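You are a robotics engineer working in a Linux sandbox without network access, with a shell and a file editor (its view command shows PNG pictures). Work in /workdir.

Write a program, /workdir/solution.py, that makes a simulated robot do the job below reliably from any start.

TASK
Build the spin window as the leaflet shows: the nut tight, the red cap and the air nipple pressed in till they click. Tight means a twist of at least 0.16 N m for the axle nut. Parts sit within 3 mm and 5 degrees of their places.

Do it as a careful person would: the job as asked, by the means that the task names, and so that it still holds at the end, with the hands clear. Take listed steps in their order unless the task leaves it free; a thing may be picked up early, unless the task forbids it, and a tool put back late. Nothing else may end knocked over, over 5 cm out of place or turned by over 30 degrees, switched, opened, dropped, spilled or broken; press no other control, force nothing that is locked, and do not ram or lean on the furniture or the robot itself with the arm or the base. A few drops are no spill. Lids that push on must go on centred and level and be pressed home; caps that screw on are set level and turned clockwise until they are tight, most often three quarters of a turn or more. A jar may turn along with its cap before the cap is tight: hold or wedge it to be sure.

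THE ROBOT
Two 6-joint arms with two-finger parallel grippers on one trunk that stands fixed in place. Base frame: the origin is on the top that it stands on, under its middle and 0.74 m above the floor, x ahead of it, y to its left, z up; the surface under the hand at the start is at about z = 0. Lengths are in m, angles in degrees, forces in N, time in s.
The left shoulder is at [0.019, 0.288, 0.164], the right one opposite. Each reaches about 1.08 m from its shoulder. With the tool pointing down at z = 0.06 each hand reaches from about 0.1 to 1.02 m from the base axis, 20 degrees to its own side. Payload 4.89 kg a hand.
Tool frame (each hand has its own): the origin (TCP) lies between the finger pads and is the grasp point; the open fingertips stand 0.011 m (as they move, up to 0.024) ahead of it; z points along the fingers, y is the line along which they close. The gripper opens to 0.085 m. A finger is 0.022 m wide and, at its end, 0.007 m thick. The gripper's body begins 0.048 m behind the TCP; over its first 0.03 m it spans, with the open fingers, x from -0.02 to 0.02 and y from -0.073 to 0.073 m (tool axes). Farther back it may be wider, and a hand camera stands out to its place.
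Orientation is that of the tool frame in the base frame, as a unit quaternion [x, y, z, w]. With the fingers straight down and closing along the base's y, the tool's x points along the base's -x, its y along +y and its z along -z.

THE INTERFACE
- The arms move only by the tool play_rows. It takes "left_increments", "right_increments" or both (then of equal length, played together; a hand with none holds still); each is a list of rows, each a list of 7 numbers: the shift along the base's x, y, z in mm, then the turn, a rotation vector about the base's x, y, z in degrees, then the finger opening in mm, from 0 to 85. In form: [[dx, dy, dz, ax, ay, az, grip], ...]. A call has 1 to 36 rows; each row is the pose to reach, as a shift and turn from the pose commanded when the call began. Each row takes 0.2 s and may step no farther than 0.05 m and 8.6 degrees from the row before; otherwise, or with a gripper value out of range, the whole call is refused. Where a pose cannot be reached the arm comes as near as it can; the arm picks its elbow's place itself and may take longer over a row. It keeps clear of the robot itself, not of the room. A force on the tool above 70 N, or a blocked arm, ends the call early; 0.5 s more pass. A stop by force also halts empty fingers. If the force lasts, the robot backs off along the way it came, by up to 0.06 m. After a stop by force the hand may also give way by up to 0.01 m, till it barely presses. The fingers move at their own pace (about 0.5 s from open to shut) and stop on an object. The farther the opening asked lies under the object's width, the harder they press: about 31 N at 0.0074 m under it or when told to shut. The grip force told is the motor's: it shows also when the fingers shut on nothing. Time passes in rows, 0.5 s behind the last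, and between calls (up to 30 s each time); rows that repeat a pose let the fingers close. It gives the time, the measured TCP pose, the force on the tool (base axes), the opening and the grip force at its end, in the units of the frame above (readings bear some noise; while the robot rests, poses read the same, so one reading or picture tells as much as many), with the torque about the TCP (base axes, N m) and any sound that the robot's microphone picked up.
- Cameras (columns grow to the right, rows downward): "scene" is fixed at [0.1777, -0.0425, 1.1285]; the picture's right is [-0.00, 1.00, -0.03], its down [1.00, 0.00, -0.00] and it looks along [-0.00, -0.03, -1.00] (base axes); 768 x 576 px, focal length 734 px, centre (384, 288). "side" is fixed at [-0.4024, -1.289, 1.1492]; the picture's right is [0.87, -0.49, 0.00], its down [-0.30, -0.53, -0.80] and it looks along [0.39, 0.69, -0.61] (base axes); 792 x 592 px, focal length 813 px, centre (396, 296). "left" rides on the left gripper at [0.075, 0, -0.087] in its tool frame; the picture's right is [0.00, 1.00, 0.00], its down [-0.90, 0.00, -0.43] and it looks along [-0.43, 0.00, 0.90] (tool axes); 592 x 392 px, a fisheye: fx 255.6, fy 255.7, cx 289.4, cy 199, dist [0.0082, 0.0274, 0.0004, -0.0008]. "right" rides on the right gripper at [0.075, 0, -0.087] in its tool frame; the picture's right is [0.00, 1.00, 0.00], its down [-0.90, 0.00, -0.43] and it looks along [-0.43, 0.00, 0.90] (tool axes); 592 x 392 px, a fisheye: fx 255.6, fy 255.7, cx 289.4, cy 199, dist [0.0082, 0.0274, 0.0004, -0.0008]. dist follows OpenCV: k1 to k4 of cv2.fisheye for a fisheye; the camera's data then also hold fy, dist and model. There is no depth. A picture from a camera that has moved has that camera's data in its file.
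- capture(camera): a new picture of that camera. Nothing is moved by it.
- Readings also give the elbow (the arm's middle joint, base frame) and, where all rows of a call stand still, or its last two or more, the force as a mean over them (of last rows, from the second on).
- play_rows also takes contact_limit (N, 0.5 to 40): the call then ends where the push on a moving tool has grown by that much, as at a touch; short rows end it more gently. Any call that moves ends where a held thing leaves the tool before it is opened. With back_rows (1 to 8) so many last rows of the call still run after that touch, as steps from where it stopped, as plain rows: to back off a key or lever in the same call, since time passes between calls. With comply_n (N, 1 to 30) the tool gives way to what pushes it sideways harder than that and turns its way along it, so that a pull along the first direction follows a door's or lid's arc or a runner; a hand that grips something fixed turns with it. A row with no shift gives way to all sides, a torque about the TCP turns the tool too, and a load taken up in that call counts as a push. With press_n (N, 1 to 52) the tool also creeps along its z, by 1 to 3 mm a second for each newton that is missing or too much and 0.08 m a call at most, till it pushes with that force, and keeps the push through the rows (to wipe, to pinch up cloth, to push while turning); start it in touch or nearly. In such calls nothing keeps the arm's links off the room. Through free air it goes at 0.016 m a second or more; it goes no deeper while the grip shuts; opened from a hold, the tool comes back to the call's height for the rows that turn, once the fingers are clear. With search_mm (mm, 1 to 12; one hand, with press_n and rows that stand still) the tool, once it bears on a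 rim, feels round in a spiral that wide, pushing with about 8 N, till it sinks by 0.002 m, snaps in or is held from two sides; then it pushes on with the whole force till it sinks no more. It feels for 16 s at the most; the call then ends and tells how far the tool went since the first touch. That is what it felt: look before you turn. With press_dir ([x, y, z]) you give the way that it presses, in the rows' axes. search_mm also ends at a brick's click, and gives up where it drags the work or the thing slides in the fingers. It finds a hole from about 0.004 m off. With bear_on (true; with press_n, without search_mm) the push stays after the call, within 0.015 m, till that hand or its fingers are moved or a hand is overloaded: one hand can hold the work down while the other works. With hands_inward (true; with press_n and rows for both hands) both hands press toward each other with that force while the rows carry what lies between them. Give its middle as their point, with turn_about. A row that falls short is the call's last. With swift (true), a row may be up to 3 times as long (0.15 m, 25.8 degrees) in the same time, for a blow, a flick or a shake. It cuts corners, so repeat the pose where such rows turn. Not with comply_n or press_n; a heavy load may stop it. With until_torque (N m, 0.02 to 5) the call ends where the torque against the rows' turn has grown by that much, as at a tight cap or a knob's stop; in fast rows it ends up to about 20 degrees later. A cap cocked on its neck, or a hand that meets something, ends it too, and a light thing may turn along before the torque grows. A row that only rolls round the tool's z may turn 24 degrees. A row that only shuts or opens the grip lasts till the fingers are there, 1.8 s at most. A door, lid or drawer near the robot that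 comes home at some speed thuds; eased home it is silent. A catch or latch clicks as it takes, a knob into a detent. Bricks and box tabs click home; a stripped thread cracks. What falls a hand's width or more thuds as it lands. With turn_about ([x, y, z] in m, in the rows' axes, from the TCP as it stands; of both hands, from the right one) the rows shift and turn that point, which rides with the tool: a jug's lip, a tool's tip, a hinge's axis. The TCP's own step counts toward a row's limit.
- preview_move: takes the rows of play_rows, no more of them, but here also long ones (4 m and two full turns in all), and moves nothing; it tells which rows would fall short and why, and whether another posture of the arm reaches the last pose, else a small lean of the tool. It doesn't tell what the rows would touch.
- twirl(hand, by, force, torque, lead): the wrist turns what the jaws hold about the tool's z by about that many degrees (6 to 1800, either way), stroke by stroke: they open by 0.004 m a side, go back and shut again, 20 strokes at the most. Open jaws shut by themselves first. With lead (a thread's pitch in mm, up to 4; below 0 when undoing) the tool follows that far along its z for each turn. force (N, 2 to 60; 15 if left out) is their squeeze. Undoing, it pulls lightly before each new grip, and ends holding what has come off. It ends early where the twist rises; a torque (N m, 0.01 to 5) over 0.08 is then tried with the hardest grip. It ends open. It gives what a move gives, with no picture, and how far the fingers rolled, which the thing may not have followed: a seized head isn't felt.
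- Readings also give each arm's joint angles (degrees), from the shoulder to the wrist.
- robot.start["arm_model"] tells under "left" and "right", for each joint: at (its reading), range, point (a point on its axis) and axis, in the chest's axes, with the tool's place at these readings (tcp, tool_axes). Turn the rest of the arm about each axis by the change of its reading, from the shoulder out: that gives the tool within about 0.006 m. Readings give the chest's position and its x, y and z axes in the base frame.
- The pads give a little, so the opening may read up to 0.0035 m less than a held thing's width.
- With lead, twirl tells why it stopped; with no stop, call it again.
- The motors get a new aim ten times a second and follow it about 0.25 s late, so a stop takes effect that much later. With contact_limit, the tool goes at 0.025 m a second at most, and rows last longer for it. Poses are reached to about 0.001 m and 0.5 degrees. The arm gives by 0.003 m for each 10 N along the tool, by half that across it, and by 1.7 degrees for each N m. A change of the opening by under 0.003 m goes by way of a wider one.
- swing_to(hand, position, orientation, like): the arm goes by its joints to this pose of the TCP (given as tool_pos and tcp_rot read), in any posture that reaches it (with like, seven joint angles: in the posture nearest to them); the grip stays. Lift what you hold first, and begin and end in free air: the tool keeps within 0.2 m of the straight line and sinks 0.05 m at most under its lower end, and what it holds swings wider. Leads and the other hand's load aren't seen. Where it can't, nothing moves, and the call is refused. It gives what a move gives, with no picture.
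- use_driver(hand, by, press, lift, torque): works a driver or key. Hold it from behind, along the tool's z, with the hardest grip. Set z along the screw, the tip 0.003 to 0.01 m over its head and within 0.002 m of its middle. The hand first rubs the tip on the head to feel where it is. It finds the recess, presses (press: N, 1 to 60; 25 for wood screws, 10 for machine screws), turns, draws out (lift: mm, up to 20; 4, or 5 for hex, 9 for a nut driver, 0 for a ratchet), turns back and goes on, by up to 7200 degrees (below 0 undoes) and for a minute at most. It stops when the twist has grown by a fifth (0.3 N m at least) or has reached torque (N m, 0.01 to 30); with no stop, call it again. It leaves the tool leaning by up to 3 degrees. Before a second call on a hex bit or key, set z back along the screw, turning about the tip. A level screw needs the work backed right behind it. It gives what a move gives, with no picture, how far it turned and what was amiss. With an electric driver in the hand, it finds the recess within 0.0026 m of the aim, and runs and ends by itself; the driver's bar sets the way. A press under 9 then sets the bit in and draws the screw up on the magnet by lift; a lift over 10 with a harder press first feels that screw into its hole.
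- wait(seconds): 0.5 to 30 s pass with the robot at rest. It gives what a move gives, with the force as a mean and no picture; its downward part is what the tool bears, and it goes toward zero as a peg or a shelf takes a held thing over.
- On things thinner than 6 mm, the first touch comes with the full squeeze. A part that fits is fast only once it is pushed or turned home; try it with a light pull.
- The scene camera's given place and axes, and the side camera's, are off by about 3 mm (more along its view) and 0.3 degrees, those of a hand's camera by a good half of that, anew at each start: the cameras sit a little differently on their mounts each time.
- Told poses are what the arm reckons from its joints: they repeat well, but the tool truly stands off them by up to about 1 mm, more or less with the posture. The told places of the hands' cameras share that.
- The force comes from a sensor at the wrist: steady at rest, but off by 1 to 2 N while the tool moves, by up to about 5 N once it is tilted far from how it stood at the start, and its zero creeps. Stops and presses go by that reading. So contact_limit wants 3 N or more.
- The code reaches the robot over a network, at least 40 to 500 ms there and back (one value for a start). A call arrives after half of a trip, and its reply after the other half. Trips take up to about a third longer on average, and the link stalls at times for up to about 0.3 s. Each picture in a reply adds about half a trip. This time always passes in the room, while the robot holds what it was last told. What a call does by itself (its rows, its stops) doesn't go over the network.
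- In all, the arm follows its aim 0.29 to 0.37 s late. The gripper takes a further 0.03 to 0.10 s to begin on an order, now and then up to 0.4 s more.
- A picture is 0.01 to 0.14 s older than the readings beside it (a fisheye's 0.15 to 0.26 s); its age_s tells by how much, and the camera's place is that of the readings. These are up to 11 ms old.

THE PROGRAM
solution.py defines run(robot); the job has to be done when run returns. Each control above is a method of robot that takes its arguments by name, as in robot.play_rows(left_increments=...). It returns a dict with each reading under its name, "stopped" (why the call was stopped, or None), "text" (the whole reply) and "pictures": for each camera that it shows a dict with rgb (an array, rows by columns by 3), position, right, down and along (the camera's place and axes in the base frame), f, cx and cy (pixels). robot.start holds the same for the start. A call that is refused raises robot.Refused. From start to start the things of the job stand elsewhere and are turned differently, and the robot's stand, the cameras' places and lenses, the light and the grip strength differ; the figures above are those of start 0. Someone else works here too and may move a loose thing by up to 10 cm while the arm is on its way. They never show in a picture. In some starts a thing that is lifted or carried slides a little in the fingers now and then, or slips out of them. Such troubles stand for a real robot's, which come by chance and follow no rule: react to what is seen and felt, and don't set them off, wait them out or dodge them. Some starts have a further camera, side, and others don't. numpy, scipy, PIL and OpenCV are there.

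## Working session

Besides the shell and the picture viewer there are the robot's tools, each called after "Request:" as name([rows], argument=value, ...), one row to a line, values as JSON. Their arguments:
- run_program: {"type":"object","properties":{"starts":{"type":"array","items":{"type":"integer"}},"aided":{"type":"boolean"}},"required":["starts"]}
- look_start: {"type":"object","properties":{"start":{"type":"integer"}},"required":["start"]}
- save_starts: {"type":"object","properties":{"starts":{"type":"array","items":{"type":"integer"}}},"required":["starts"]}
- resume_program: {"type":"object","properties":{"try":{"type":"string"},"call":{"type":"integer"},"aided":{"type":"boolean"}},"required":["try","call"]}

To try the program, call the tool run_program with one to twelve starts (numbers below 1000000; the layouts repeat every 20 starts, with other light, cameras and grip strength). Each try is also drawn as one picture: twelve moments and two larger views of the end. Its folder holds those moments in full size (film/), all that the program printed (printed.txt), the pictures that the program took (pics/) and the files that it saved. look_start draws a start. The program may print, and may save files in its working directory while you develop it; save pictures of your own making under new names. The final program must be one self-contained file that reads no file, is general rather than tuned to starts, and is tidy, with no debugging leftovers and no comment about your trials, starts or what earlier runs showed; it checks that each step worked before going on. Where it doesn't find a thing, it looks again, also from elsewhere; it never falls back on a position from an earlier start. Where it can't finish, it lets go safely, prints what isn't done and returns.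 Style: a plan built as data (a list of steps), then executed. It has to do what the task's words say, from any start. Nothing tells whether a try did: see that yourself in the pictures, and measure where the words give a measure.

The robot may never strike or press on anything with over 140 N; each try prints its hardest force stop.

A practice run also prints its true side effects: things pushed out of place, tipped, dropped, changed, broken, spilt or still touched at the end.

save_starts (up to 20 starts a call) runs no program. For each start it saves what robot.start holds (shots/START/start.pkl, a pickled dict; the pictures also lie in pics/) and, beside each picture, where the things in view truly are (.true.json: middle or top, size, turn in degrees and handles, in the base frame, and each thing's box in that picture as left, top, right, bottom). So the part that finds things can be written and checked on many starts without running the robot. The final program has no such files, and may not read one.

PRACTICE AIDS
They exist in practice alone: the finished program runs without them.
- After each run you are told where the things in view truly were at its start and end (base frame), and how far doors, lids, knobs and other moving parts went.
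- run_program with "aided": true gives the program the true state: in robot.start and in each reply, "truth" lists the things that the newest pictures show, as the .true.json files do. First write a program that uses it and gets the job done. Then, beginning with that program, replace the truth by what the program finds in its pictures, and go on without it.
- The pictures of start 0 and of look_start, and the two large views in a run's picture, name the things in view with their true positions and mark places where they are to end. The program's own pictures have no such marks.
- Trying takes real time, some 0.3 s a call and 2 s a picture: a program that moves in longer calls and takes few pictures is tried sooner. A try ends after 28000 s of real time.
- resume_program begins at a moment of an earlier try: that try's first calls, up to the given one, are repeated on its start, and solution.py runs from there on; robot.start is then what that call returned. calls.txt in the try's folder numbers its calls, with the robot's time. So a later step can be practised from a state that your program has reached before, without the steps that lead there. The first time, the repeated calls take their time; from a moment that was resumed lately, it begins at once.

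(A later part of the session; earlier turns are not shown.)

Request:
run_program(starts=[81,83,84,86,87,89,91,93,94,95,96,97], aided=true)

```text
start 81: the program ran to its end; ended at 122 s after 90 calls; force stops 0; side effects: none; picture: runs/014_start81/film.png
truly, at the start (base frame, m): window housing middle [0.168, -0.132, 0.036], turned -174.0 degrees; motor stator middle [0.407, 0.099, 0.015], turned 178.0 degrees; ball bearing middle [0.235, 0.025, 0.018], turned -90.0 degrees; bearing spacer middle [0.305, 0.025, 0.02], turned -90.0 degrees; ball bearing middle [0.235, 0.088, 0.018], turned -90.0 degrees; rotor middle [0.281, 0.203, 0.032], turned 30.0 degrees; glass disc middle [0.371, -0.236, 0.011], turned -149.0 degrees; guard ring middle [0.363, -0.563, 0.019], turned -9.0 degrees; axle nut middle [0.404, -0.438, 0.024], turned 124.0 degrees; hub cap middle [0.151, -0.269, 0.009], turned 16.0 degrees; air nipple middle [0.178, 0.128, 0.021], turned 95.0 degrees; blue t-shirt middle [0.569, -0.543, 0.044], its own corners (two of the hem, then the upper outer ends) [[0.568, -0.42, 0.002], [0.576, -0.562, 0.001], [0.473, -0.441, 0.001], [0.626, -0.471, 0.001]], the middle of its top edge [0.535, -0.679, 0.005], 13% lying open; leaflet middle [0.574, -0.109, 0.133], turned -93.0 degrees; grey t-shirt middle [0.564, 0.252, 0.054], its own corners (two of the hem, then the upper outer ends) [[0.535, 0.164, 0.002], [0.553, 0.212, 0.001], [0.625, 0.149, 0.017], [0.607, 0.18, 0.005]], the middle of its top edge [0.569, 0.282, 0.098], 10% lying open; setting block middle [0.492, -0.035, 0.767], turned -90.0 degrees; collet board middle [0.495, 0.225, 0.709], turned -90.0 degrees
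truly, at the end (base frame, m): window housing middle [0.168, -0.132, 0.036], turned -174.0 degrees; motor stator middle [0.407, 0.099, 0.015], turned 178.0 degrees; ball bearing middle [0.235, 0.025, 0.018], turned -90.0 degrees; bearing spacer middle [0.305, 0.025, 0.02], turned -90.0 degrees; ball bearing middle [0.235, 0.088, 0.018], turned -90.0 degrees; rotor middle [0.281, 0.203, 0.032], turned 30.0 degrees; glass disc middle [0.371, -0.236, 0.011], turned -149.0 degrees; guard ring middle [0.363, -0.563, 0.019], turned -9.0 degrees; axle nut middle [0.404, -0.438, 0.024], turned 124.0 degrees; hub cap middle [0.151, -0.269, 0.009], turned 16.0 degrees; air nipple middle [0.178, 0.128, 0.021], turned 95.0 degrees; motor board middle [0.305, 0.085, 0.011], turned -90.0 degrees; grey t-shirt middle [0.564, 0.252, 0.054], its own corners (two of the hem, then the upper outer ends) [[0.535, 0.164, 0.002], [0.553, 0.212, 0.001], [0.625, 0.149, 0.017], [0.607, 0.18, 0.005]], the middle of its top edge [0.569, 0.282, 0.098], 10% lying open; leaflet middle [0.574, -0.109, 0.133], turned -93.0 degrees
f(self, *a, **k)
             ~^^^^^^^^^^^^^^^
  File "solution.py", line 1195, in pick
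    for grip, yaw, slant in self.ranked_grasps(usual_grip, views):
                            ~~~~~~~~~~~~~~~~~~^^^^^^^^^^^^^^^^^^^
  File "solution.py", line 1173, in ranked_grasps
    grasp = grasp_pose(self.part, grip, *choice)
TypeError: grasp_pose() takes from 3 to 4 positional arguments but 5 were given

start 83: the program ran to its end; ended at 125 s after 90 calls; force stops 0; side effects: none; picture: runs/014_start83/film.png
truly, at the start (base frame, m): window housing middle [0.334, -0.104, 0.036], turned -94.0 degrees; motor stator middle [0.393, 0.195, 0.015], turned -104.0 degrees; ball bearing middle [0.288, 0.078, 0.018], turned -93.0 degrees; bearing spacer middle [0.358, 0.074, 0.02], turned -93.0 degrees; ball bearing middle [0.291, 0.141, 0.018], turned -93.0 degrees; rotor middle [0.139, 0.14, 0.027], turned -59.0 degrees; glass disc middle [0.388, -0.293, 0.022], turned -89.0 degrees; guard ring middle [0.371, -0.496, 0.02], turned -96.0 degrees; axle nut middle [0.276, -0.249, 0.024], turned -108.0 degrees; hub cap middle [0.463, -0.109, 0.009], turned 135.0 degrees; air nipple middle [0.217, -0.102, 0.021], turned 23.0 degrees; blue t-shirt middle [0.619, -0.493, 0.044], its own corners (two of the hem, then the upper outer ends) [[0.618, -0.37, 0.002], [0.626, -0.512, 0.001], [0.523, -0.392, 0.001], [0.676, -0.422, 0.001]], the middle of its top edge [0.585, -0.63, 0.005], 13% lying open; leaflet middle [0.638, -0.068, 0.133], turned -94.0 degrees; glass board middle [0.339, -0.371, 0.01], turned -89.0 degrees; grey t-shirt middle [0.614, 0.302, 0.054], its own corners (two of the hem, then the upper outer ends) [[0.585, 0.214, 0.002], [0.603, 0.262, 0.001], [0.676, 0.199, 0.017], [0.657, 0.229, 0.005]], the middle of its top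 edge [0.619, 0.331, 0.098], 10% lying open; motor board middle [0.361, 0.134, 0.011], turned -93.0 degrees
truly, at the end (base frame, m): window housing middle [0.334, -0.104, 0.036], turned -94.0 degrees; motor stator middle [0.393, 0.195, 0.015], turned -104.0 degrees; ball bearing middle [0.288, 0.078, 0.018], turned -93.0 degrees; bearing spacer middle [0.358, 0.074, 0.02], turned -93.0 degrees; ball bearing middle [0.291, 0.141, 0.018], turned -93.0 degrees; rotor middle [0.139, 0.14, 0.027], turned -59.0 degrees; glass disc middle [0.388, -0.293, 0.022], turned -89.0 degrees; guard ring middle [0.371, -0.496, 0.02], turned -96.0 degrees; axle nut middle [0.276, -0.249, 0.024], turned -108.0 degrees; hub cap middle [0.463, -0.109, 0.009], turned 135.0 degrees; air nipple middle [0.217, -0.102, 0.021], turned 23.0 degrees; motor board middle [0.361, 0.134, 0.011], turned -93.0 degrees; grey t-shirt middle [0.614, 0.302, 0.054], its own corners (two of the hem, then the upper outer ends) [[0.585, 0.214, 0.002], [0.603, 0.262, 0.001], [0.676, 0.199, 0.017], [0.657, 0.229, 0.005]], the middle of its top edge [0.619, 0.331, 0.098], 10% lying open; leaflet middle [0.638, -0.068, 0.133], turned -94.0 degrees
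f(self, *a, **k)
             ~^^^^^^^^^^^^^^^
  File "solution.py", line 1195, in pick
    for grip, yaw, slant in self.ranked_grasps(usual_grip, views):
                            ~~~~~~~~~~~~~~~~~~^^^^^^^^^^^^^^^^^^^
  File "solution.py", line 1173, in ranked_grasps
    grasp = grasp_pose(self.part, grip, *choice)
TypeError: grasp_pose() takes from 3 to 4 positional arguments but 5 were given

start 84: the program ran to its end; ended at 138 s after 90 calls; force stops 0; side effects: none; picture: runs/014_start84/film.png
truly, at the start (base frame, m): window housing middle [0.332, -0.049, 0.036], turned 96.0 degrees; motor stator middle [0.192, 0.172, 0.007], turned -5.0 degrees; ball bearing middle [0.285, 0.125, 0.018], turned -90.0 degrees; bearing spacer middle [0.355, 0.125, 0.02], turned -90.0 degrees; ball bearing middle [0.285, 0.188, 0.018], turned -90.0 degrees; rotor middle [0.484, 0.095, 0.032], turned 173.0 degrees; glass disc middle [0.339, -0.269, 0.018], turned 109.0 degrees; guard ring middle [0.402, -0.427, 0.02], turned -80.0 degrees; axle nut middle [0.181, -0.257, 0.016], turned 22.0 degrees; hub cap middle [0.46, -0.054, 0.009], turned -108.0 degrees; air nipple middle [0.226, 0.116, 0.021], turned -41.0 degrees; blue t-shirt middle [0.619, -0.443, 0.044], its own corners (two of the hem, then the upper outer ends) [[0.618, -0.32, 0.002], [0.626, -0.462, 0.001], [0.523, -0.341, 0.001], [0.676, -0.371, 0.001]], the middle of its top edge [0.585, -0.579, 0.005], 13% lying open; grey t-shirt middle [0.614, 0.352, 0.054], its own corners (two of the hem, then the upper outer ends) [[0.585, 0.264, 0.002], [0.603, 0.312, 0.001], [0.675, 0.249, 0.017], [0.657, 0.28, 0.005]], the middle of its top edge [0.619, 0.382, 0.098], 10% lying open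; leaflet middle [0.634, -0.029, 0.133], turned -89.0 degrees; glass board middle [0.355, -0.32, 0.01], turned -90.0 degrees; motor board middle [0.355, 0.185, 0.011], turned -90.0 degrees
truly, at the end (base frame, m): window housing middle [0.332, -0.049, 0.036], turned 96.0 degrees; motor stator middle [0.192, 0.172, 0.007], turned -5.0 degrees; ball bearing middle [0.285, 0.125, 0.018], turned -90.0 degrees; bearing spacer middle [0.355, 0.125, 0.02], turned -90.0 degrees; ball bearing middle [0.285, 0.188, 0.018], turned -90.0 degrees; rotor middle [0.484, 0.095, 0.032], turned 173.0 degrees; glass disc middle [0.339, -0.269, 0.018], turned 109.0 degrees; guard ring middle [0.402, -0.427, 0.02], turned -80.0 degrees; axle nut middle [0.181, -0.257, 0.016], turned 22.0 degrees; hub cap middle [0.46, -0.054, 0.009], turned -108.0 degrees; air nipple middle [0.226, 0.116, 0.021], turned -41.0 degrees; motor board middle [0.355, 0.185, 0.011], turned -90.0 degrees
f(self, *a, **k)
             ~^^^^^^^^^^^^^^^
  File "solution.py", line 1195, in pick
    for grip, yaw, slant in self.ranked_grasps(usual_grip, views):
                            ~~~~~~~~~~~~~~~~~~^^^^^^^^^^^^^^^^^^^
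  File "solution.py", line 1173, in ranked_grasps
    grasp = grasp_pose(self.part, grip, *choice)
TypeError: grasp_pose() takes from 3 to 4 positional arguments but 5 were given

start 86: the program ran to its end; ended at 119 s after 90 calls; force stops 0; side effects: none; picture: runs/014_start86/film.png
truly, at the start (base frame, m): window housing middle [0.34, 0.061, 0.036], turned -87.0 degrees; motor stator middle [0.367, 0.423, 0.007], turned 66.0 degrees; ball bearing middle [0.285, 0.225, 0.018], turned -90.0 degrees; bearing spacer middle [0.355, 0.225, 0.02], turned -90.0 degrees; ball bearing middle [0.285, 0.288, 0.018], turned -90.0 degrees; rotor middle [0.208, 0.086, 0.027], turned 24.0 degrees; glass disc middle [0.167, -0.25, 0.012], turned 63.0 degrees; guard ring middle [0.351, -0.349, 0.02], turned -115.0 degrees; axle nut middle [0.493, 0.045, 0.016], turned 99.0 degrees; hub cap middle [0.23, -0.071, 0.014], turned -89.0 degrees; air nipple middle [0.169, 0.213, 0.021], turned 43.0 degrees; leaflet middle [0.648, 0.062, 0.133], turned -96.0 degrees; grey t-shirt middle [0.614, 0.452, 0.054], its own corners (two of the hem, then the upper outer ends) [[0.585, 0.364, 0.002], [0.603, 0.412, 0.001], [0.676, 0.349, 0.017], [0.657, 0.379, 0.005]], the middle of its top edge [0.619, 0.481, 0.098], 10% lying open; motor board middle [0.355, 0.285, 0.011], turned -90.0 degrees; blue t-shirt middle [0.619, -0.343, 0.044], its own corners (two of the hem, then the upper outer ends) [[0.618, -0.22, 0.002], [0.626, -0.362, 0.001], [0.523, -0.242, 0.001], [0.676, -0.272, 0.001]], the middle of its top edge [0.585, -0.48, 0.005], 13% lying open; glass board middle [0.328, -0.229, 0.01], turned -94.0 degrees
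truly, at the end (base frame, m): window housing middle [0.34, 0.061, 0.036], turned -87.0 degrees; motor stator middle [0.367, 0.423, 0.007], turned 66.0 degrees; ball bearing middle [0.285, 0.225, 0.018], turned -90.0 degrees; bearing spacer middle [0.355, 0.225, 0.02], turned -90.0 degrees; ball bearing middle [0.285, 0.288, 0.018], turned -90.0 degrees; rotor middle [0.208, 0.086, 0.027], turned 24.0 degrees; glass disc middle [0.167, -0.25, 0.012], turned 63.0 degrees; guard ring middle [0.351, -0.349, 0.02], turned -115.0 degrees; axle nut middle [0.493, 0.045, 0.016], turned 99.0 degrees; hub cap middle [0.23, -0.071, 0.014], turned -89.0 degrees; air nipple middle [0.169, 0.213, 0.021], turned 43.0 degrees; motor board middle [0.355, 0.285, 0.011], turned -90.0 degrees; grey t-shirt middle [0.614, 0.452, 0.054], its own corners (two of the hem, then the upper outer ends) [[0.585, 0.364, 0.002], [0.603, 0.412, 0.001], [0.676, 0.349, 0.017], [0.657, 0.379, 0.005]], the middle of its top edge [0.619, 0.481, 0.098], 10% lying open
f(self, *a, **k)
             ~^^^^^^^^^^^^^^^
  File "solution.py", line 1195, in pick
    for grip, yaw, slant in self.ranked_grasps(usual_grip, views):
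                            ~~~~~~~~~~~~~~~~~~^^^^^^^^^^^^^^^^^^^
  File "solution.py", line 1173, in ranked_grasps
    grasp = grasp_pose(self.part, grip, *choice)
TypeError: grasp_pose() takes from 3 to 4 positional arguments but 5 were given

start 87: the program ran to its end; ended at 141 s after 92 calls; force stops 0; side effects: none; picture: runs/014_start87/film.png
truly, at the start (base frame, m): window housing middle [0.327, 0.014, 0.036], turned -26.0 degrees; motor stator middle [0.174, 0.316, 0.012], turned 50.0 degrees; ball bearing middle [0.235, 0.175, 0.018], turned -90.0 degrees; bearing spacer middle [0.305, 0.175, 0.02], turned -90.0 degrees; ball bearing middle [0.235, 0.238, 0.018], turned -90.0 degrees; rotor middle [0.299, 0.403, 0.027], turned 58.0 degrees; glass disc middle [0.36, -0.186, 0.022], turned -96.0 degrees; guard ring middle [0.256, -0.35, 0.02], turned 119.0 degrees; axle nut middle [0.175, -0.18, 0.016], turned -123.0 degrees; hub cap middle [0.173, -0.116, 0.009], turned -154.0 degrees; air nipple middle [0.424, 0.166, 0.029], turned 120.0 degrees; grey t-shirt middle [0.564, 0.402, 0.054], its own corners (two of the hem, then the upper outer ends) [[0.535, 0.314, 0.002], [0.553, 0.362, 0.001], [0.626, 0.299, 0.017], [0.607, 0.329, 0.005]], the middle of its top edge [0.569, 0.431, 0.098], 10% lying open; leaflet middle [0.582, -0.001, 0.133], turned -89.0 degrees; blue t-shirt middle [0.569, -0.393, 0.044], its own corners (two of the hem, then the upper outer ends) [[0.568, -0.27, 0.002], [0.576, -0.412, 0.001], [0.473, -0.292, 0.001], [0.626, -0.322, 0.001]], the middle of its top edge [0.535, -0.53, 0.005], 13% lying open; glass board middle [0.302, -0.258, 0.01], turned -96.0 degrees
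truly, at the end (base frame, m): window housing middle [0.327, 0.014, 0.036], turned -26.0 degrees; motor stator middle [0.174, 0.316, 0.012], turned 50.0 degrees; ball bearing middle [0.235, 0.175, 0.018], turned -90.0 degrees; bearing spacer middle [0.305, 0.175, 0.02], turned -90.0 degrees; ball bearing middle [0.235, 0.238, 0.018], turned -90.0 degrees; rotor middle [0.299, 0.403, 0.027], turned 58.0 degrees; glass disc middle [0.36, -0.186, 0.022], turned -96.0 degrees; guard ring middle [0.256, -0.35, 0.02], turned 119.0 degrees; axle nut middle [0.175, -0.18, 0.016], turned -123.0 degrees; hub cap middle [0.173, -0.116, 0.009], turned -154.0 degrees; air nipple middle [0.424, 0.166, 0.029], turned 120.0 degrees; motor board middle [0.305, 0.235, 0.011], turned -90.0 degrees; grey t-shirt middle [0.564, 0.402, 0.054], its own corners (two of the hem, then the upper outer ends) [[0.535, 0.314, 0.002], [0.553, 0.362, 0.001], [0.626, 0.299, 0.017], [0.607, 0.329, 0.005]], the middle of its top edge [0.569, 0.431, 0.098], 10% lying open
f(self, *a, **k)
             ~^^^^^^^^^^^^^^^
  File "solution.py", line 1195, in pick
    for grip, yaw, slant in self.ranked_grasps(usual_grip, views):
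                            ~~~~~~~~~~~~~~~~~~^^^^^^^^^^^^^^^^^^^
  File "solution.py", line 1173, in ranked_grasps
    grasp = grasp_pose(self.part, grip, *choice)
TypeError: grasp_pose() takes from 3 to 4 positional arguments but 5 were given

start 89: the program ran to its end; ended at 143 s after 92 calls; force stops 0; side effects: none; picture: runs/014_start89/film.png
truly, at the start (base frame, m): window housing middle [0.307, 0.039, 0.036], turned -2.0 degrees; motor stator middle [0.206, 0.345, 0.015], turned 78.0 degrees; ball bearing middle [0.223, 0.228, 0.018], turned -91.0 degrees; bearing spacer middle [0.293, 0.226, 0.02], turned -91.0 degrees; ball bearing middle [0.224, 0.291, 0.018], turned -91.0 degrees; rotor middle [0.406, 0.168, 0.032], turned -116.0 degrees; glass disc middle [0.348, -0.125, 0.022], turned -82.0 degrees; guard ring middle [0.325, -0.29, 0.02], turned -166.0 degrees; axle nut middle [0.44, 0.021, 0.016], turned 124.0 degrees; hub cap middle [0.147, -0.006, 0.009], turned -33.0 degrees; air nipple middle [0.17, 0.118, 0.021], turned 3.0 degrees; leaflet middle [0.583, 0.088, 0.133], turned -90.0 degrees; grey t-shirt middle [0.564, 0.452, 0.054], its own corners (two of the hem, then the upper outer ends) [[0.535, 0.364, 0.002], [0.553, 0.412, 0.001], [0.626, 0.349, 0.017], [0.607, 0.379, 0.005]], the middle of its top edge [0.569, 0.481, 0.098], 10% lying open; blue t-shirt middle [0.569, -0.343, 0.044], its own corners (two of the hem, then the upper outer ends) [[0.568, -0.22, 0.002], [0.576, -0.362, 0.001], [0.473, -0.242, 0.001], [0.626, -0.272, 0.001]], the middle of its top edge [0.535, -0.48, 0.005], 13% lying open; glass board middle [0.309, -0.21, 0.01], turned -82.0 degrees
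truly, at the end (base frame, m): window housing middle [0.307, 0.039, 0.036], turned -2.0 degrees; motor stator middle [0.206, 0.345, 0.015], turned 78.0 degrees; ball bearing middle [0.223, 0.228, 0.018], turned -91.0 degrees; bearing spacer middle [0.293, 0.226, 0.02], turned -91.0 degrees; ball bearing middle [0.224, 0.291, 0.018], turned -91.0 degrees; rotor middle [0.406, 0.168, 0.032], turned -116.0 degrees; glass disc middle [0.348, -0.125, 0.022], turned -82.0 degrees; guard ring middle [0.325, -0.29, 0.02], turned -166.0 degrees; axle nut middle [0.44, 0.021, 0.016], turned 124.0 degrees; hub cap middle [0.147, -0.006, 0.009], turned -33.0 degrees; air nipple middle [0.17, 0.118, 0.021], turned 3.0 degrees; motor board middle [0.294, 0.286, 0.011], turned -91.0 degrees; grey t-shirt middle [0.564, 0.452, 0.054], its own corners (two of the hem, then the upper outer ends) [[0.535, 0.364, 0.002], [0.553, 0.412, 0.001], [0.626, 0.349, 0.017], [0.607, 0.379, 0.005]], the middle of its top edge [0.569, 0.481, 0.098], 10% lying open; leaflet middle [0.583, 0.088, 0.133], turned -90.0 degrees
f(self, *a, **k)
             ~^^^^^^^^^^^^^^^
  File "solution.py", line 1195, in pick
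    for grip, yaw, slant in self.ranked_grasps(usual_grip, views):
                            ~~~~~~~~~~~~~~~~~~^^^^^^^^^^^^^^^^^^^
  File "solution.py", line 1173, in ranked_grasps
    grasp = grasp_pose(self.part, grip, *choice)
TypeError: grasp_pose() takes from 3 to 4 positional arguments but 5 were given

start 91: the program ran to its end; ended at 138 s after 92 calls; force stops 0; side effects: none; picture: runs/014_start91/film.png
truly, at the start (base frame, m): window housing middle [0.292, -0.004, 0.036], turned -161.0 degrees; motor stator middle [0.228, 0.389, 0.007], turned 113.0 degrees; ball bearing middle [0.243, 0.199, 0.018], turned -95.0 degrees; bearing spacer middle [0.313, 0.193, 0.02], turned -95.0 degrees; ball bearing middle [0.248, 0.262, 0.018], turned -95.0 degrees; rotor middle [0.126, 0.185, 0.027], turned 169.0 degrees; glass disc middle [0.366, -0.186, 0.022], turned -90.0 degrees; guard ring middle [0.346, -0.37, 0.02], turned -23.0 degrees; axle nut middle [0.2, -0.317, 0.024], turned 0.0 degrees; hub cap middle [0.15, -0.149, 0.009], turned -44.0 degrees; air nipple middle [0.341, 0.344, 0.029], turned -69.0 degrees; leaflet middle [0.592, 0.008, 0.133], turned -93.0 degrees; grey t-shirt middle [0.564, 0.402, 0.054], its own corners (two of the hem, then the upper outer ends) [[0.535, 0.314, 0.002], [0.553, 0.362, 0.001], [0.626, 0.299, 0.017], [0.607, 0.329, 0.005]], the middle of its top edge [0.569, 0.431, 0.098], 10% lying open; blue t-shirt middle [0.569, -0.393, 0.044], its own corners (two of the hem, then the upper outer ends) [[0.568, -0.27, 0.002], [0.576, -0.412, 0.001], [0.473, -0.292, 0.001], [0.626, -0.322, 0.001]], the middle of its top edge [0.535, -0.53, 0.005], 13% lying open; glass board middle [0.316,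 -0.264, 0.01], turned -90.0 degrees; motor board middle [0.318, 0.253, 0.011], turned -95.0 degrees
truly, at the end (base frame, m): window housing middle [0.292, -0.004, 0.036], turned -161.0 degrees; motor stator middle [0.228, 0.389, 0.007], turned 113.0 degrees; ball bearing middle [0.243, 0.199, 0.018], turned -95.0 degrees; bearing spacer middle [0.313, 0.193, 0.02], turned -95.0 degrees; ball bearing middle [0.248, 0.262, 0.018], turned -95.0 degrees; rotor middle [0.126, 0.185, 0.027], turned 169.0 degrees; glass disc middle [0.366, -0.186, 0.022], turned -90.0 degrees; guard ring middle [0.346, -0.37, 0.02], turned -23.0 degrees; axle nut middle [0.2, -0.317, 0.024], turned 0.0 degrees; hub cap middle [0.15, -0.149, 0.009], turned -44.0 degrees; air nipple middle [0.341, 0.344, 0.029], turned -69.0 degrees; motor board middle [0.318, 0.253, 0.011], turned -95.0 degrees; grey t-shirt middle [0.564, 0.402, 0.054], its own corners (two of the hem, then the upper outer ends) [[0.535, 0.314, 0.002], [0.553, 0.362, 0.001], [0.626, 0.299, 0.017], [0.607, 0.329, 0.005]], the middle of its top edge [0.569, 0.431, 0.098], 10% lying open
f(self, *a, **k)
             ~^^^^^^^^^^^^^^^
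  File "solution.py", line 1195, in pick
    for grip, yaw, slant in self.ranked_grasps(usual_grip, views):
                            ~~~~~~~~~~~~~~~~~~^^^^^^^^^^^^^^^^^^^
  File "solution.py", line 1173, in ranked_grasps
    grasp = grasp_pose(self.part, grip, *choice)
TypeError: grasp_pose() takes from 3 to 4 positional arguments but 5 were given

start 93: the program ran to its end; ended at 132 s after 90 calls; force stops 0; side effects: none; picture: runs/014_start93/film.png
truly, at the start (base frame, m): window housing middle [0.368, -0.05, 0.036], turned 121.0 degrees; motor stator middle [0.392, 0.304, 0.011], turned 118.0 degrees; ball bearing middle [0.285, 0.125, 0.018], turned -90.0 degrees; bearing spacer middle [0.355, 0.125, 0.02], turned -90.0 degrees; ball bearing middle [0.285, 0.188, 0.018], turned -90.0 degrees; rotor middle [0.214, 0.139, 0.032], turned 153.0 degrees; glass disc middle [0.426, -0.261, 0.022], turned -93.0 degrees; guard ring middle [0.349, -0.463, 0.02], turned 163.0 degrees; axle nut middle [0.222, -0.147, 0.016], turned -68.0 degrees; hub cap middle [0.258, -0.293, 0.017], turned 77.0 degrees; air nipple middle [0.367, 0.093, 0.029], turned 56.0 degrees; grey t-shirt middle [0.614, 0.352, 0.054], its own corners (two of the hem, then the upper outer ends) [[0.585, 0.264, 0.002], [0.603, 0.312, 0.001], [0.675, 0.249, 0.017], [0.657, 0.28, 0.005]], the middle of its top edge [0.619, 0.382, 0.098], 10% lying open; leaflet middle [0.643, -0.026, 0.133], turned -89.0 degrees; motor board middle [0.355, 0.185, 0.011], turned -90.0 degrees; blue t-shirt middle [0.619, -0.443, 0.044], its own corners (two of the hem, then the upper outer ends) [[0.618, -0.32, 0.002], [0.626, -0.462, 0.001], [0.523, -0.341, 0.001], [0.676, -0.371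, 0.001]], the middle of its top edge [0.585, -0.579, 0.005], 13% lying open; glass board middle [0.372, -0.336, 0.01], turned -93.0 degrees
truly, at the end (base frame, m): window housing middle [0.368, -0.05, 0.036], turned 121.0 degrees; motor stator middle [0.392, 0.304, 0.011], turned 118.0 degrees; ball bearing middle [0.285, 0.125, 0.018], turned -90.0 degrees; bearing spacer middle [0.355, 0.125, 0.02], turned -90.0 degrees; ball bearing middle [0.285, 0.188, 0.018], turned -90.0 degrees; rotor middle [0.214, 0.139, 0.032], turned 153.0 degrees; glass disc middle [0.426, -0.261, 0.022], turned -93.0 degrees; guard ring middle [0.349, -0.463, 0.02], turned 163.0 degrees; axle nut middle [0.222, -0.147, 0.016], turned -68.0 degrees; hub cap middle [0.258, -0.293, 0.017], turned 77.0 degrees; air nipple middle [0.367, 0.093, 0.029], turned 56.0 degrees; motor board middle [0.355, 0.185, 0.011], turned -90.0 degrees; grey t-shirt middle [0.614, 0.352, 0.054], its own corners (two of the hem, then the upper outer ends) [[0.585, 0.264, 0.002], [0.603, 0.312, 0.001], [0.675, 0.249, 0.017], [0.657, 0.28, 0.005]], the middle of its top edge [0.619, 0.382, 0.098], 10% lying open; leaflet middle [0.643, -0.026, 0.133], turned -89.0 degrees
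f(self, *a, **k)
             ~^^^^^^^^^^^^^^^
  File "solution.py", line 1195, in pick
    for grip, yaw, slant in self.ranked_grasps(usual_grip, views):
                            ~~~~~~~~~~~~~~~~~~^^^^^^^^^^^^^^^^^^^
  File "solution.py", line 1173, in ranked_grasps
    grasp = grasp_pose(self.part, grip, *choice)
TypeError: grasp_pose() takes from 3 to 4 positional arguments but 5 were given

start 94: the program ran to its end; ended at 124 s after 90 calls; force stops 0; side effects: none; picture: runs/014_start94/film.png
truly, at the start (base frame, m): window housing middle [0.282, -0.003, 0.036], turned -82.0 degrees; motor stator middle [0.296, 0.271, 0.015], turned -169.0 degrees; ball bearing middle [0.222, 0.171, 0.018], turned -89.0 degrees; bearing spacer middle [0.292, 0.173, 0.02], turned -89.0 degrees; ball bearing middle [0.221, 0.234, 0.018], turned -89.0 degrees; rotor middle [0.249, 0.398, 0.027], turned -170.0 degrees; glass disc middle [0.355, -0.192, 0.022], turned -90.0 degrees; guard ring middle [0.278, -0.402, 0.02], turned 30.0 degrees; axle nut middle [0.454, -0.177, 0.016], turned -148.0 degrees; hub cap middle [0.153, 0.009, 0.009], turned 3.0 degrees; air nipple middle [0.396, 0.062, 0.021], turned 155.0 degrees; leaflet middle [0.599, 0.08, 0.133], turned -91.0 degrees; blue t-shirt middle [0.569, -0.393, 0.044], its own corners (two of the hem, then the upper outer ends) [[0.568, -0.27, 0.002], [0.576, -0.412, 0.001], [0.473, -0.292, 0.001], [0.626, -0.322, 0.001]], the middle of its top edge [0.535, -0.53, 0.005], 13% lying open; grey t-shirt middle [0.564, 0.402, 0.054], its own corners (two of the hem, then the upper outer ends) [[0.535, 0.314, 0.002], [0.553, 0.362, 0.001], [0.626, 0.299, 0.017], [0.607, 0.329, 0.005]], the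 middle of its top edge [0.569, 0.431, 0.098], 10% lying open; glass board middle [0.305, -0.27, 0.01], turned -90.0 degrees; motor board middle [0.291, 0.233, 0.011], turned -89.0 degrees
truly, at the end (base frame, m): window housing middle [0.282, -0.003, 0.036], turned -82.0 degrees; motor stator middle [0.296, 0.271, 0.015], turned -169.0 degrees; ball bearing middle [0.222, 0.171, 0.018], turned -89.0 degrees; bearing spacer middle [0.292, 0.173, 0.02], turned -89.0 degrees; ball bearing middle [0.221, 0.234, 0.018], turned -89.0 degrees; rotor middle [0.249, 0.398, 0.027], turned -170.0 degrees; glass disc middle [0.355, -0.192, 0.022], turned -90.0 degrees; guard ring middle [0.278, -0.402, 0.02], turned 30.0 degrees; axle nut middle [0.454, -0.177, 0.016], turned -148.0 degrees; hub cap middle [0.153, 0.009, 0.009], turned 3.0 degrees; air nipple middle [0.396, 0.062, 0.021], turned 155.0 degrees; motor board middle [0.291, 0.233, 0.011], turned -89.0 degrees; grey t-shirt middle [0.564, 0.402, 0.054], its own corners (two of the hem, then the upper outer ends) [[0.535, 0.314, 0.002], [0.553, 0.362, 0.001], [0.626, 0.299, 0.017], [0.607, 0.329, 0.005]], the middle of its top edge [0.569, 0.431, 0.098], 10% lying open; leaflet middle [0.599, 0.08, 0.133], turned -91.0 degrees
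f(self, *a, **k)
             ~^^^^^^^^^^^^^^^
  File "solution.py", line 1195, in pick
    for grip, yaw, slant in self.ranked_grasps(usual_grip, views):
                            ~~~~~~~~~~~~~~~~~~^^^^^^^^^^^^^^^^^^^
  File "solution.py", line 1173, in ranked_grasps
    grasp = grasp_pose(self.part, grip, *choice)
TypeError: grasp_pose() takes from 3 to 4 positional arguments but 5 were given

start 95: the program ran to its end; ended at 210 s after 126 calls; force stops 0; side effects: none; picture: runs/014_start95/film.png
truly, at the start (base frame, m): window housing middle [0.276, -0.006, 0.036], turned -81.0 degrees; motor stator middle [0.365, 0.334, 0.015], turned -54.0 degrees; ball bearing middle [0.235, 0.175, 0.018], turned -90.0 degrees; bearing spacer middle [0.305, 0.175, 0.02], turned -90.0 degrees; ball bearing middle [0.235, 0.238, 0.018], turned -90.0 degrees; rotor middle [0.242, 0.329, 0.035], turned -177.0 degrees; glass disc middle [0.349, -0.201, 0.022], turned -90.0 degrees; guard ring middle [0.321, -0.421, 0.02], turned 25.0 degrees; axle nut middle [0.433, 0.029, 0.016], turned -36.0 degrees; hub cap middle [0.1, -0.054, 0.009], turned 49.0 degrees; air nipple middle [0.379, 0.131, 0.021], turned -13.0 degrees; leaflet middle [0.599, 0.041, 0.133], turned -90.0 degrees; grey t-shirt middle [0.564, 0.402, 0.054], its own corners (two of the hem, then the upper outer ends) [[0.535, 0.314, 0.002], [0.553, 0.362, 0.001], [0.626, 0.299, 0.017], [0.607, 0.329, 0.005]], the middle of its top edge [0.569, 0.431, 0.098], 10% lying open; blue t-shirt middle [0.569, -0.393, 0.044], its own corners (two of the hem, then the upper outer ends) [[0.568, -0.27, 0.002], [0.576, -0.412, 0.001], [0.473, -0.292, 0.001], [0.626, -0.322, 0.001]], the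 middle of its top edge [0.535, -0.53, 0.005], 13% lying open; motor board middle [0.305, 0.235, 0.011], turned -90.0 degrees; glass board middle [0.299, -0.279, 0.01], turned -90.0 degrees
truly, at the end (base frame, m): window housing middle [0.195, -0.025, 0.036], turned -80.0 degrees; motor stator middle [0.365, 0.334, 0.015], turned -54.0 degrees; ball bearing middle [0.235, 0.175, 0.018], turned -90.0 degrees; bearing spacer middle [0.305, 0.175, 0.02], turned -90.0 degrees; ball bearing middle [0.235, 0.238, 0.018], turned -90.0 degrees; rotor middle [0.242, 0.329, 0.035], turned -177.0 degrees; glass disc middle [0.349, -0.201, 0.022], turned -90.0 degrees; guard ring middle [0.321, -0.421, 0.02], turned 25.0 degrees; axle nut middle [0.433, 0.029, 0.016], turned -36.0 degrees; hub cap middle [0.1, -0.054, 0.009], turned 49.0 degrees; air nipple middle [0.379, 0.131, 0.021], turned -13.0 degrees; motor board middle [0.305, 0.235, 0.011], turned -90.0 degrees; grey t-shirt middle [0.564, 0.402, 0.054], its own corners (two of the hem, then the upper outer ends) [[0.535, 0.314, 0.002], [0.553, 0.362, 0.001], [0.626, 0.299, 0.017], [0.607, 0.329, 0.005]], the middle of its top edge [0.569, 0.431, 0.098], 10% lying open; leaflet middle [0.599, 0.041, 0.133], turned -90.0 degrees
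f(self, *a, **k)
             ~^^^^^^^^^^^^^^^
  File "solution.py", line 1195, in pick
    for grip, yaw, slant in self.ranked_grasps(usual_grip, views):
                            ~~~~~~~~~~~~~~~~~~^^^^^^^^^^^^^^^^^^^
  File "solution.py", line 1173, in ranked_grasps
    grasp = grasp_pose(self.part, grip, *choice)
TypeError: grasp_pose() takes from 3 to 4 positional arguments but 5 were given

start 96: the program ran to its end; ended at 123 s after 90 calls; force stops 0; side effects: none; picture: runs/014_start96/film.png
truly, at the start (base frame, m): window housing middle [0.255, 0.055, 0.036], turned -75.0 degrees; motor stator middle [0.341, 0.388, 0.015], turned 165.0 degrees; ball bearing middle [0.284, 0.231, 0.018], turned -92.0 degrees; bearing spacer middle [0.354, 0.229, 0.02], turned -92.0 degrees; ball bearing middle [0.286, 0.294, 0.018], turned -92.0 degrees; rotor middle [0.433, 0.058, 0.027], turned -79.0 degrees; glass disc middle [0.385, -0.141, 0.022], turned -87.0 degrees; guard ring middle [0.369, -0.331, 0.02], turned 91.0 degrees; axle nut middle [0.243, -0.182, 0.024], turned -172.0 degrees; hub cap middle [0.249, -0.315, 0.017], turned -137.0 degrees; air nipple middle [0.194, 0.242, 0.021], turned 62.0 degrees; grey t-shirt middle [0.614, 0.452, 0.054], its own corners (two of the hem, then the upper outer ends) [[0.585, 0.364, 0.002], [0.603, 0.412, 0.001], [0.676, 0.349, 0.017], [0.657, 0.379, 0.005]], the middle of its top edge [0.619, 0.481, 0.098], 10% lying open; leaflet middle [0.653, 0.091, 0.133], turned -95.0 degrees; motor board middle [0.356, 0.289, 0.011], turned -92.0 degrees; glass board middle [0.34, -0.222, 0.01], turned -87.0 degrees; blue t-shirt middle [0.619, -0.343, 0.044], its own corners (two of the hem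, then the upper outer ends) [[0.618, -0.22, 0.002], [0.626, -0.362, 0.001], [0.523, -0.242, 0.001], [0.676, -0.272, 0.001]], the middle of its top edge [0.585, -0.48, 0.005], 13% lying open
truly, at the end (base frame, m): window housing middle [0.255, 0.055, 0.036], turned -75.0 degrees; motor stator middle [0.341, 0.388, 0.015], turned 165.0 degrees; ball bearing middle [0.284, 0.231, 0.018], turned -92.0 degrees; bearing spacer middle [0.354, 0.229, 0.02], turned -92.0 degrees; ball bearing middle [0.286, 0.294, 0.018], turned -92.0 degrees; rotor middle [0.433, 0.058, 0.027], turned -79.0 degrees; glass disc middle [0.385, -0.141, 0.022], turned -87.0 degrees; guard ring middle [0.369, -0.331, 0.02], turned 91.0 degrees; axle nut middle [0.243, -0.182, 0.024], turned -172.0 degrees; hub cap middle [0.249, -0.315, 0.017], turned -137.0 degrees; air nipple middle [0.194, 0.242, 0.021], turned 62.0 degrees; motor board middle [0.356, 0.289, 0.011], turned -92.0 degrees; grey t-shirt middle [0.614, 0.452, 0.054], its own corners (two of the hem, then the upper outer ends) [[0.585, 0.364, 0.002], [0.603, 0.412, 0.001], [0.676, 0.349, 0.017], [0.657, 0.379, 0.005]], the middle of its top edge [0.619, 0.481, 0.098], 10% lying open; leaflet middle [0.653, 0.091, 0.133], turned -95.0 degrees
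f(self, *a, **k)
             ~^^^^^^^^^^^^^^^
  File "solution.py", line 1195, in pick
    for grip, yaw, slant in self.ranked_grasps(usual_grip, views):
                            ~~~~~~~~~~~~~~~~~~^^^^^^^^^^^^^^^^^^^
  File "solution.py", line 1173, in ranked_grasps
    grasp = grasp_pose(self.part, grip, *choice)
TypeError: grasp_pose() takes from 3 to 4 positional arguments but 5 were given

start 97: the program ran to its end; ended at 152 s after 92 calls; force stops 0; side effects: none; picture: runs/014_start97/film.png
truly, at the start (base frame, m): window housing middle [0.3, -0.001, 0.036], turned 10.0 degrees; motor stator middle [0.167, 0.269, 0.011], turned -137.0 degrees; ball bearing middle [0.237, 0.196, 0.018], turned -91.0 degrees; bearing spacer middle [0.307, 0.195, 0.02], turned -91.0 degrees; ball bearing middle [0.238, 0.259, 0.018], turned -91.0 degrees; rotor middle [0.383, 0.308, 0.035], turned 125.0 degrees; glass disc middle [0.354, -0.206, 0.022], turned -90.0 degrees; guard ring middle [0.275, -0.385, 0.02], turned 77.0 degrees; axle nut middle [0.194, -0.182, 0.024], turned -7.0 degrees; hub cap middle [0.109, -0.135, 0.009], turned 143.0 degrees; air nipple middle [0.303, 0.273, 0.029], turned 93.0 degrees; grey t-shirt middle [0.564, 0.402, 0.054], its own corners (two of the hem, then the upper outer ends) [[0.535, 0.314, 0.002], [0.553, 0.362, 0.001], [0.626, 0.299, 0.017], [0.607, 0.329, 0.005]], the middle of its top edge [0.569, 0.431, 0.098], 10% lying open; leaflet middle [0.593, 0.033, 0.133], turned -89.0 degrees; motor board middle [0.308, 0.255, 0.011], turned -91.0 degrees; blue t-shirt middle [0.569, -0.393, 0.044], its own corners (two of the hem, then the upper outer ends) [[0.568, -0.27, 0.002], [0.576, -0.412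, 0.001], [0.473, -0.292, 0.001], [0.626, -0.322, 0.001]], the middle of its top edge [0.535, -0.53, 0.005], 13% lying open; glass board middle [0.305, -0.284, 0.01], turned -90.0 degrees
truly, at the end (base frame, m): window housing middle [0.3, -0.001, 0.036], turned 10.0 degrees; motor stator middle [0.167, 0.269, 0.011], turned -137.0 degrees; ball bearing middle [0.237, 0.196, 0.018], turned -91.0 degrees; bearing spacer middle [0.307, 0.195, 0.02], turned -91.0 degrees; ball bearing middle [0.238, 0.259, 0.018], turned -91.0 degrees; rotor middle [0.383, 0.308, 0.035], turned 125.0 degrees; glass disc middle [0.354, -0.206, 0.022], turned -90.0 degrees; guard ring middle [0.275, -0.385, 0.02], turned 77.0 degrees; axle nut middle [0.194, -0.182, 0.024], turned -7.0 degrees; hub cap middle [0.109, -0.135, 0.009], turned 143.0 degrees; air nipple middle [0.303, 0.273, 0.029], turned 93.0 degrees; motor board middle [0.308, 0.255, 0.011], turned -91.0 degrees; grey t-shirt middle [0.564, 0.402, 0.054], its own corners (two of the hem, then the upper outer ends) [[0.535, 0.314, 0.002], [0.553, 0.362, 0.001], [0.626, 0.299, 0.017], [0.607, 0.329, 0.005]], the middle of its top edge [0.569, 0.431, 0.098], 10% lying open
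f(self, *a, **k)
             ~^^^^^^^^^^^^^^^
  File "solution.py", line 1195, in pick
    for grip, yaw, slant in self.ranked_grasps(usual_grip, views):
                            ~~~~~~~~~~~~~~~~~~^^^^^^^^^^^^^^^^^^^
  File "solution.py", line 1173, in ranked_grasps
    grasp = grasp_pose(self.part, grip, *choice)
TypeError: grasp_pose() takes from 3 to 4 positional arguments but 5 were given
```

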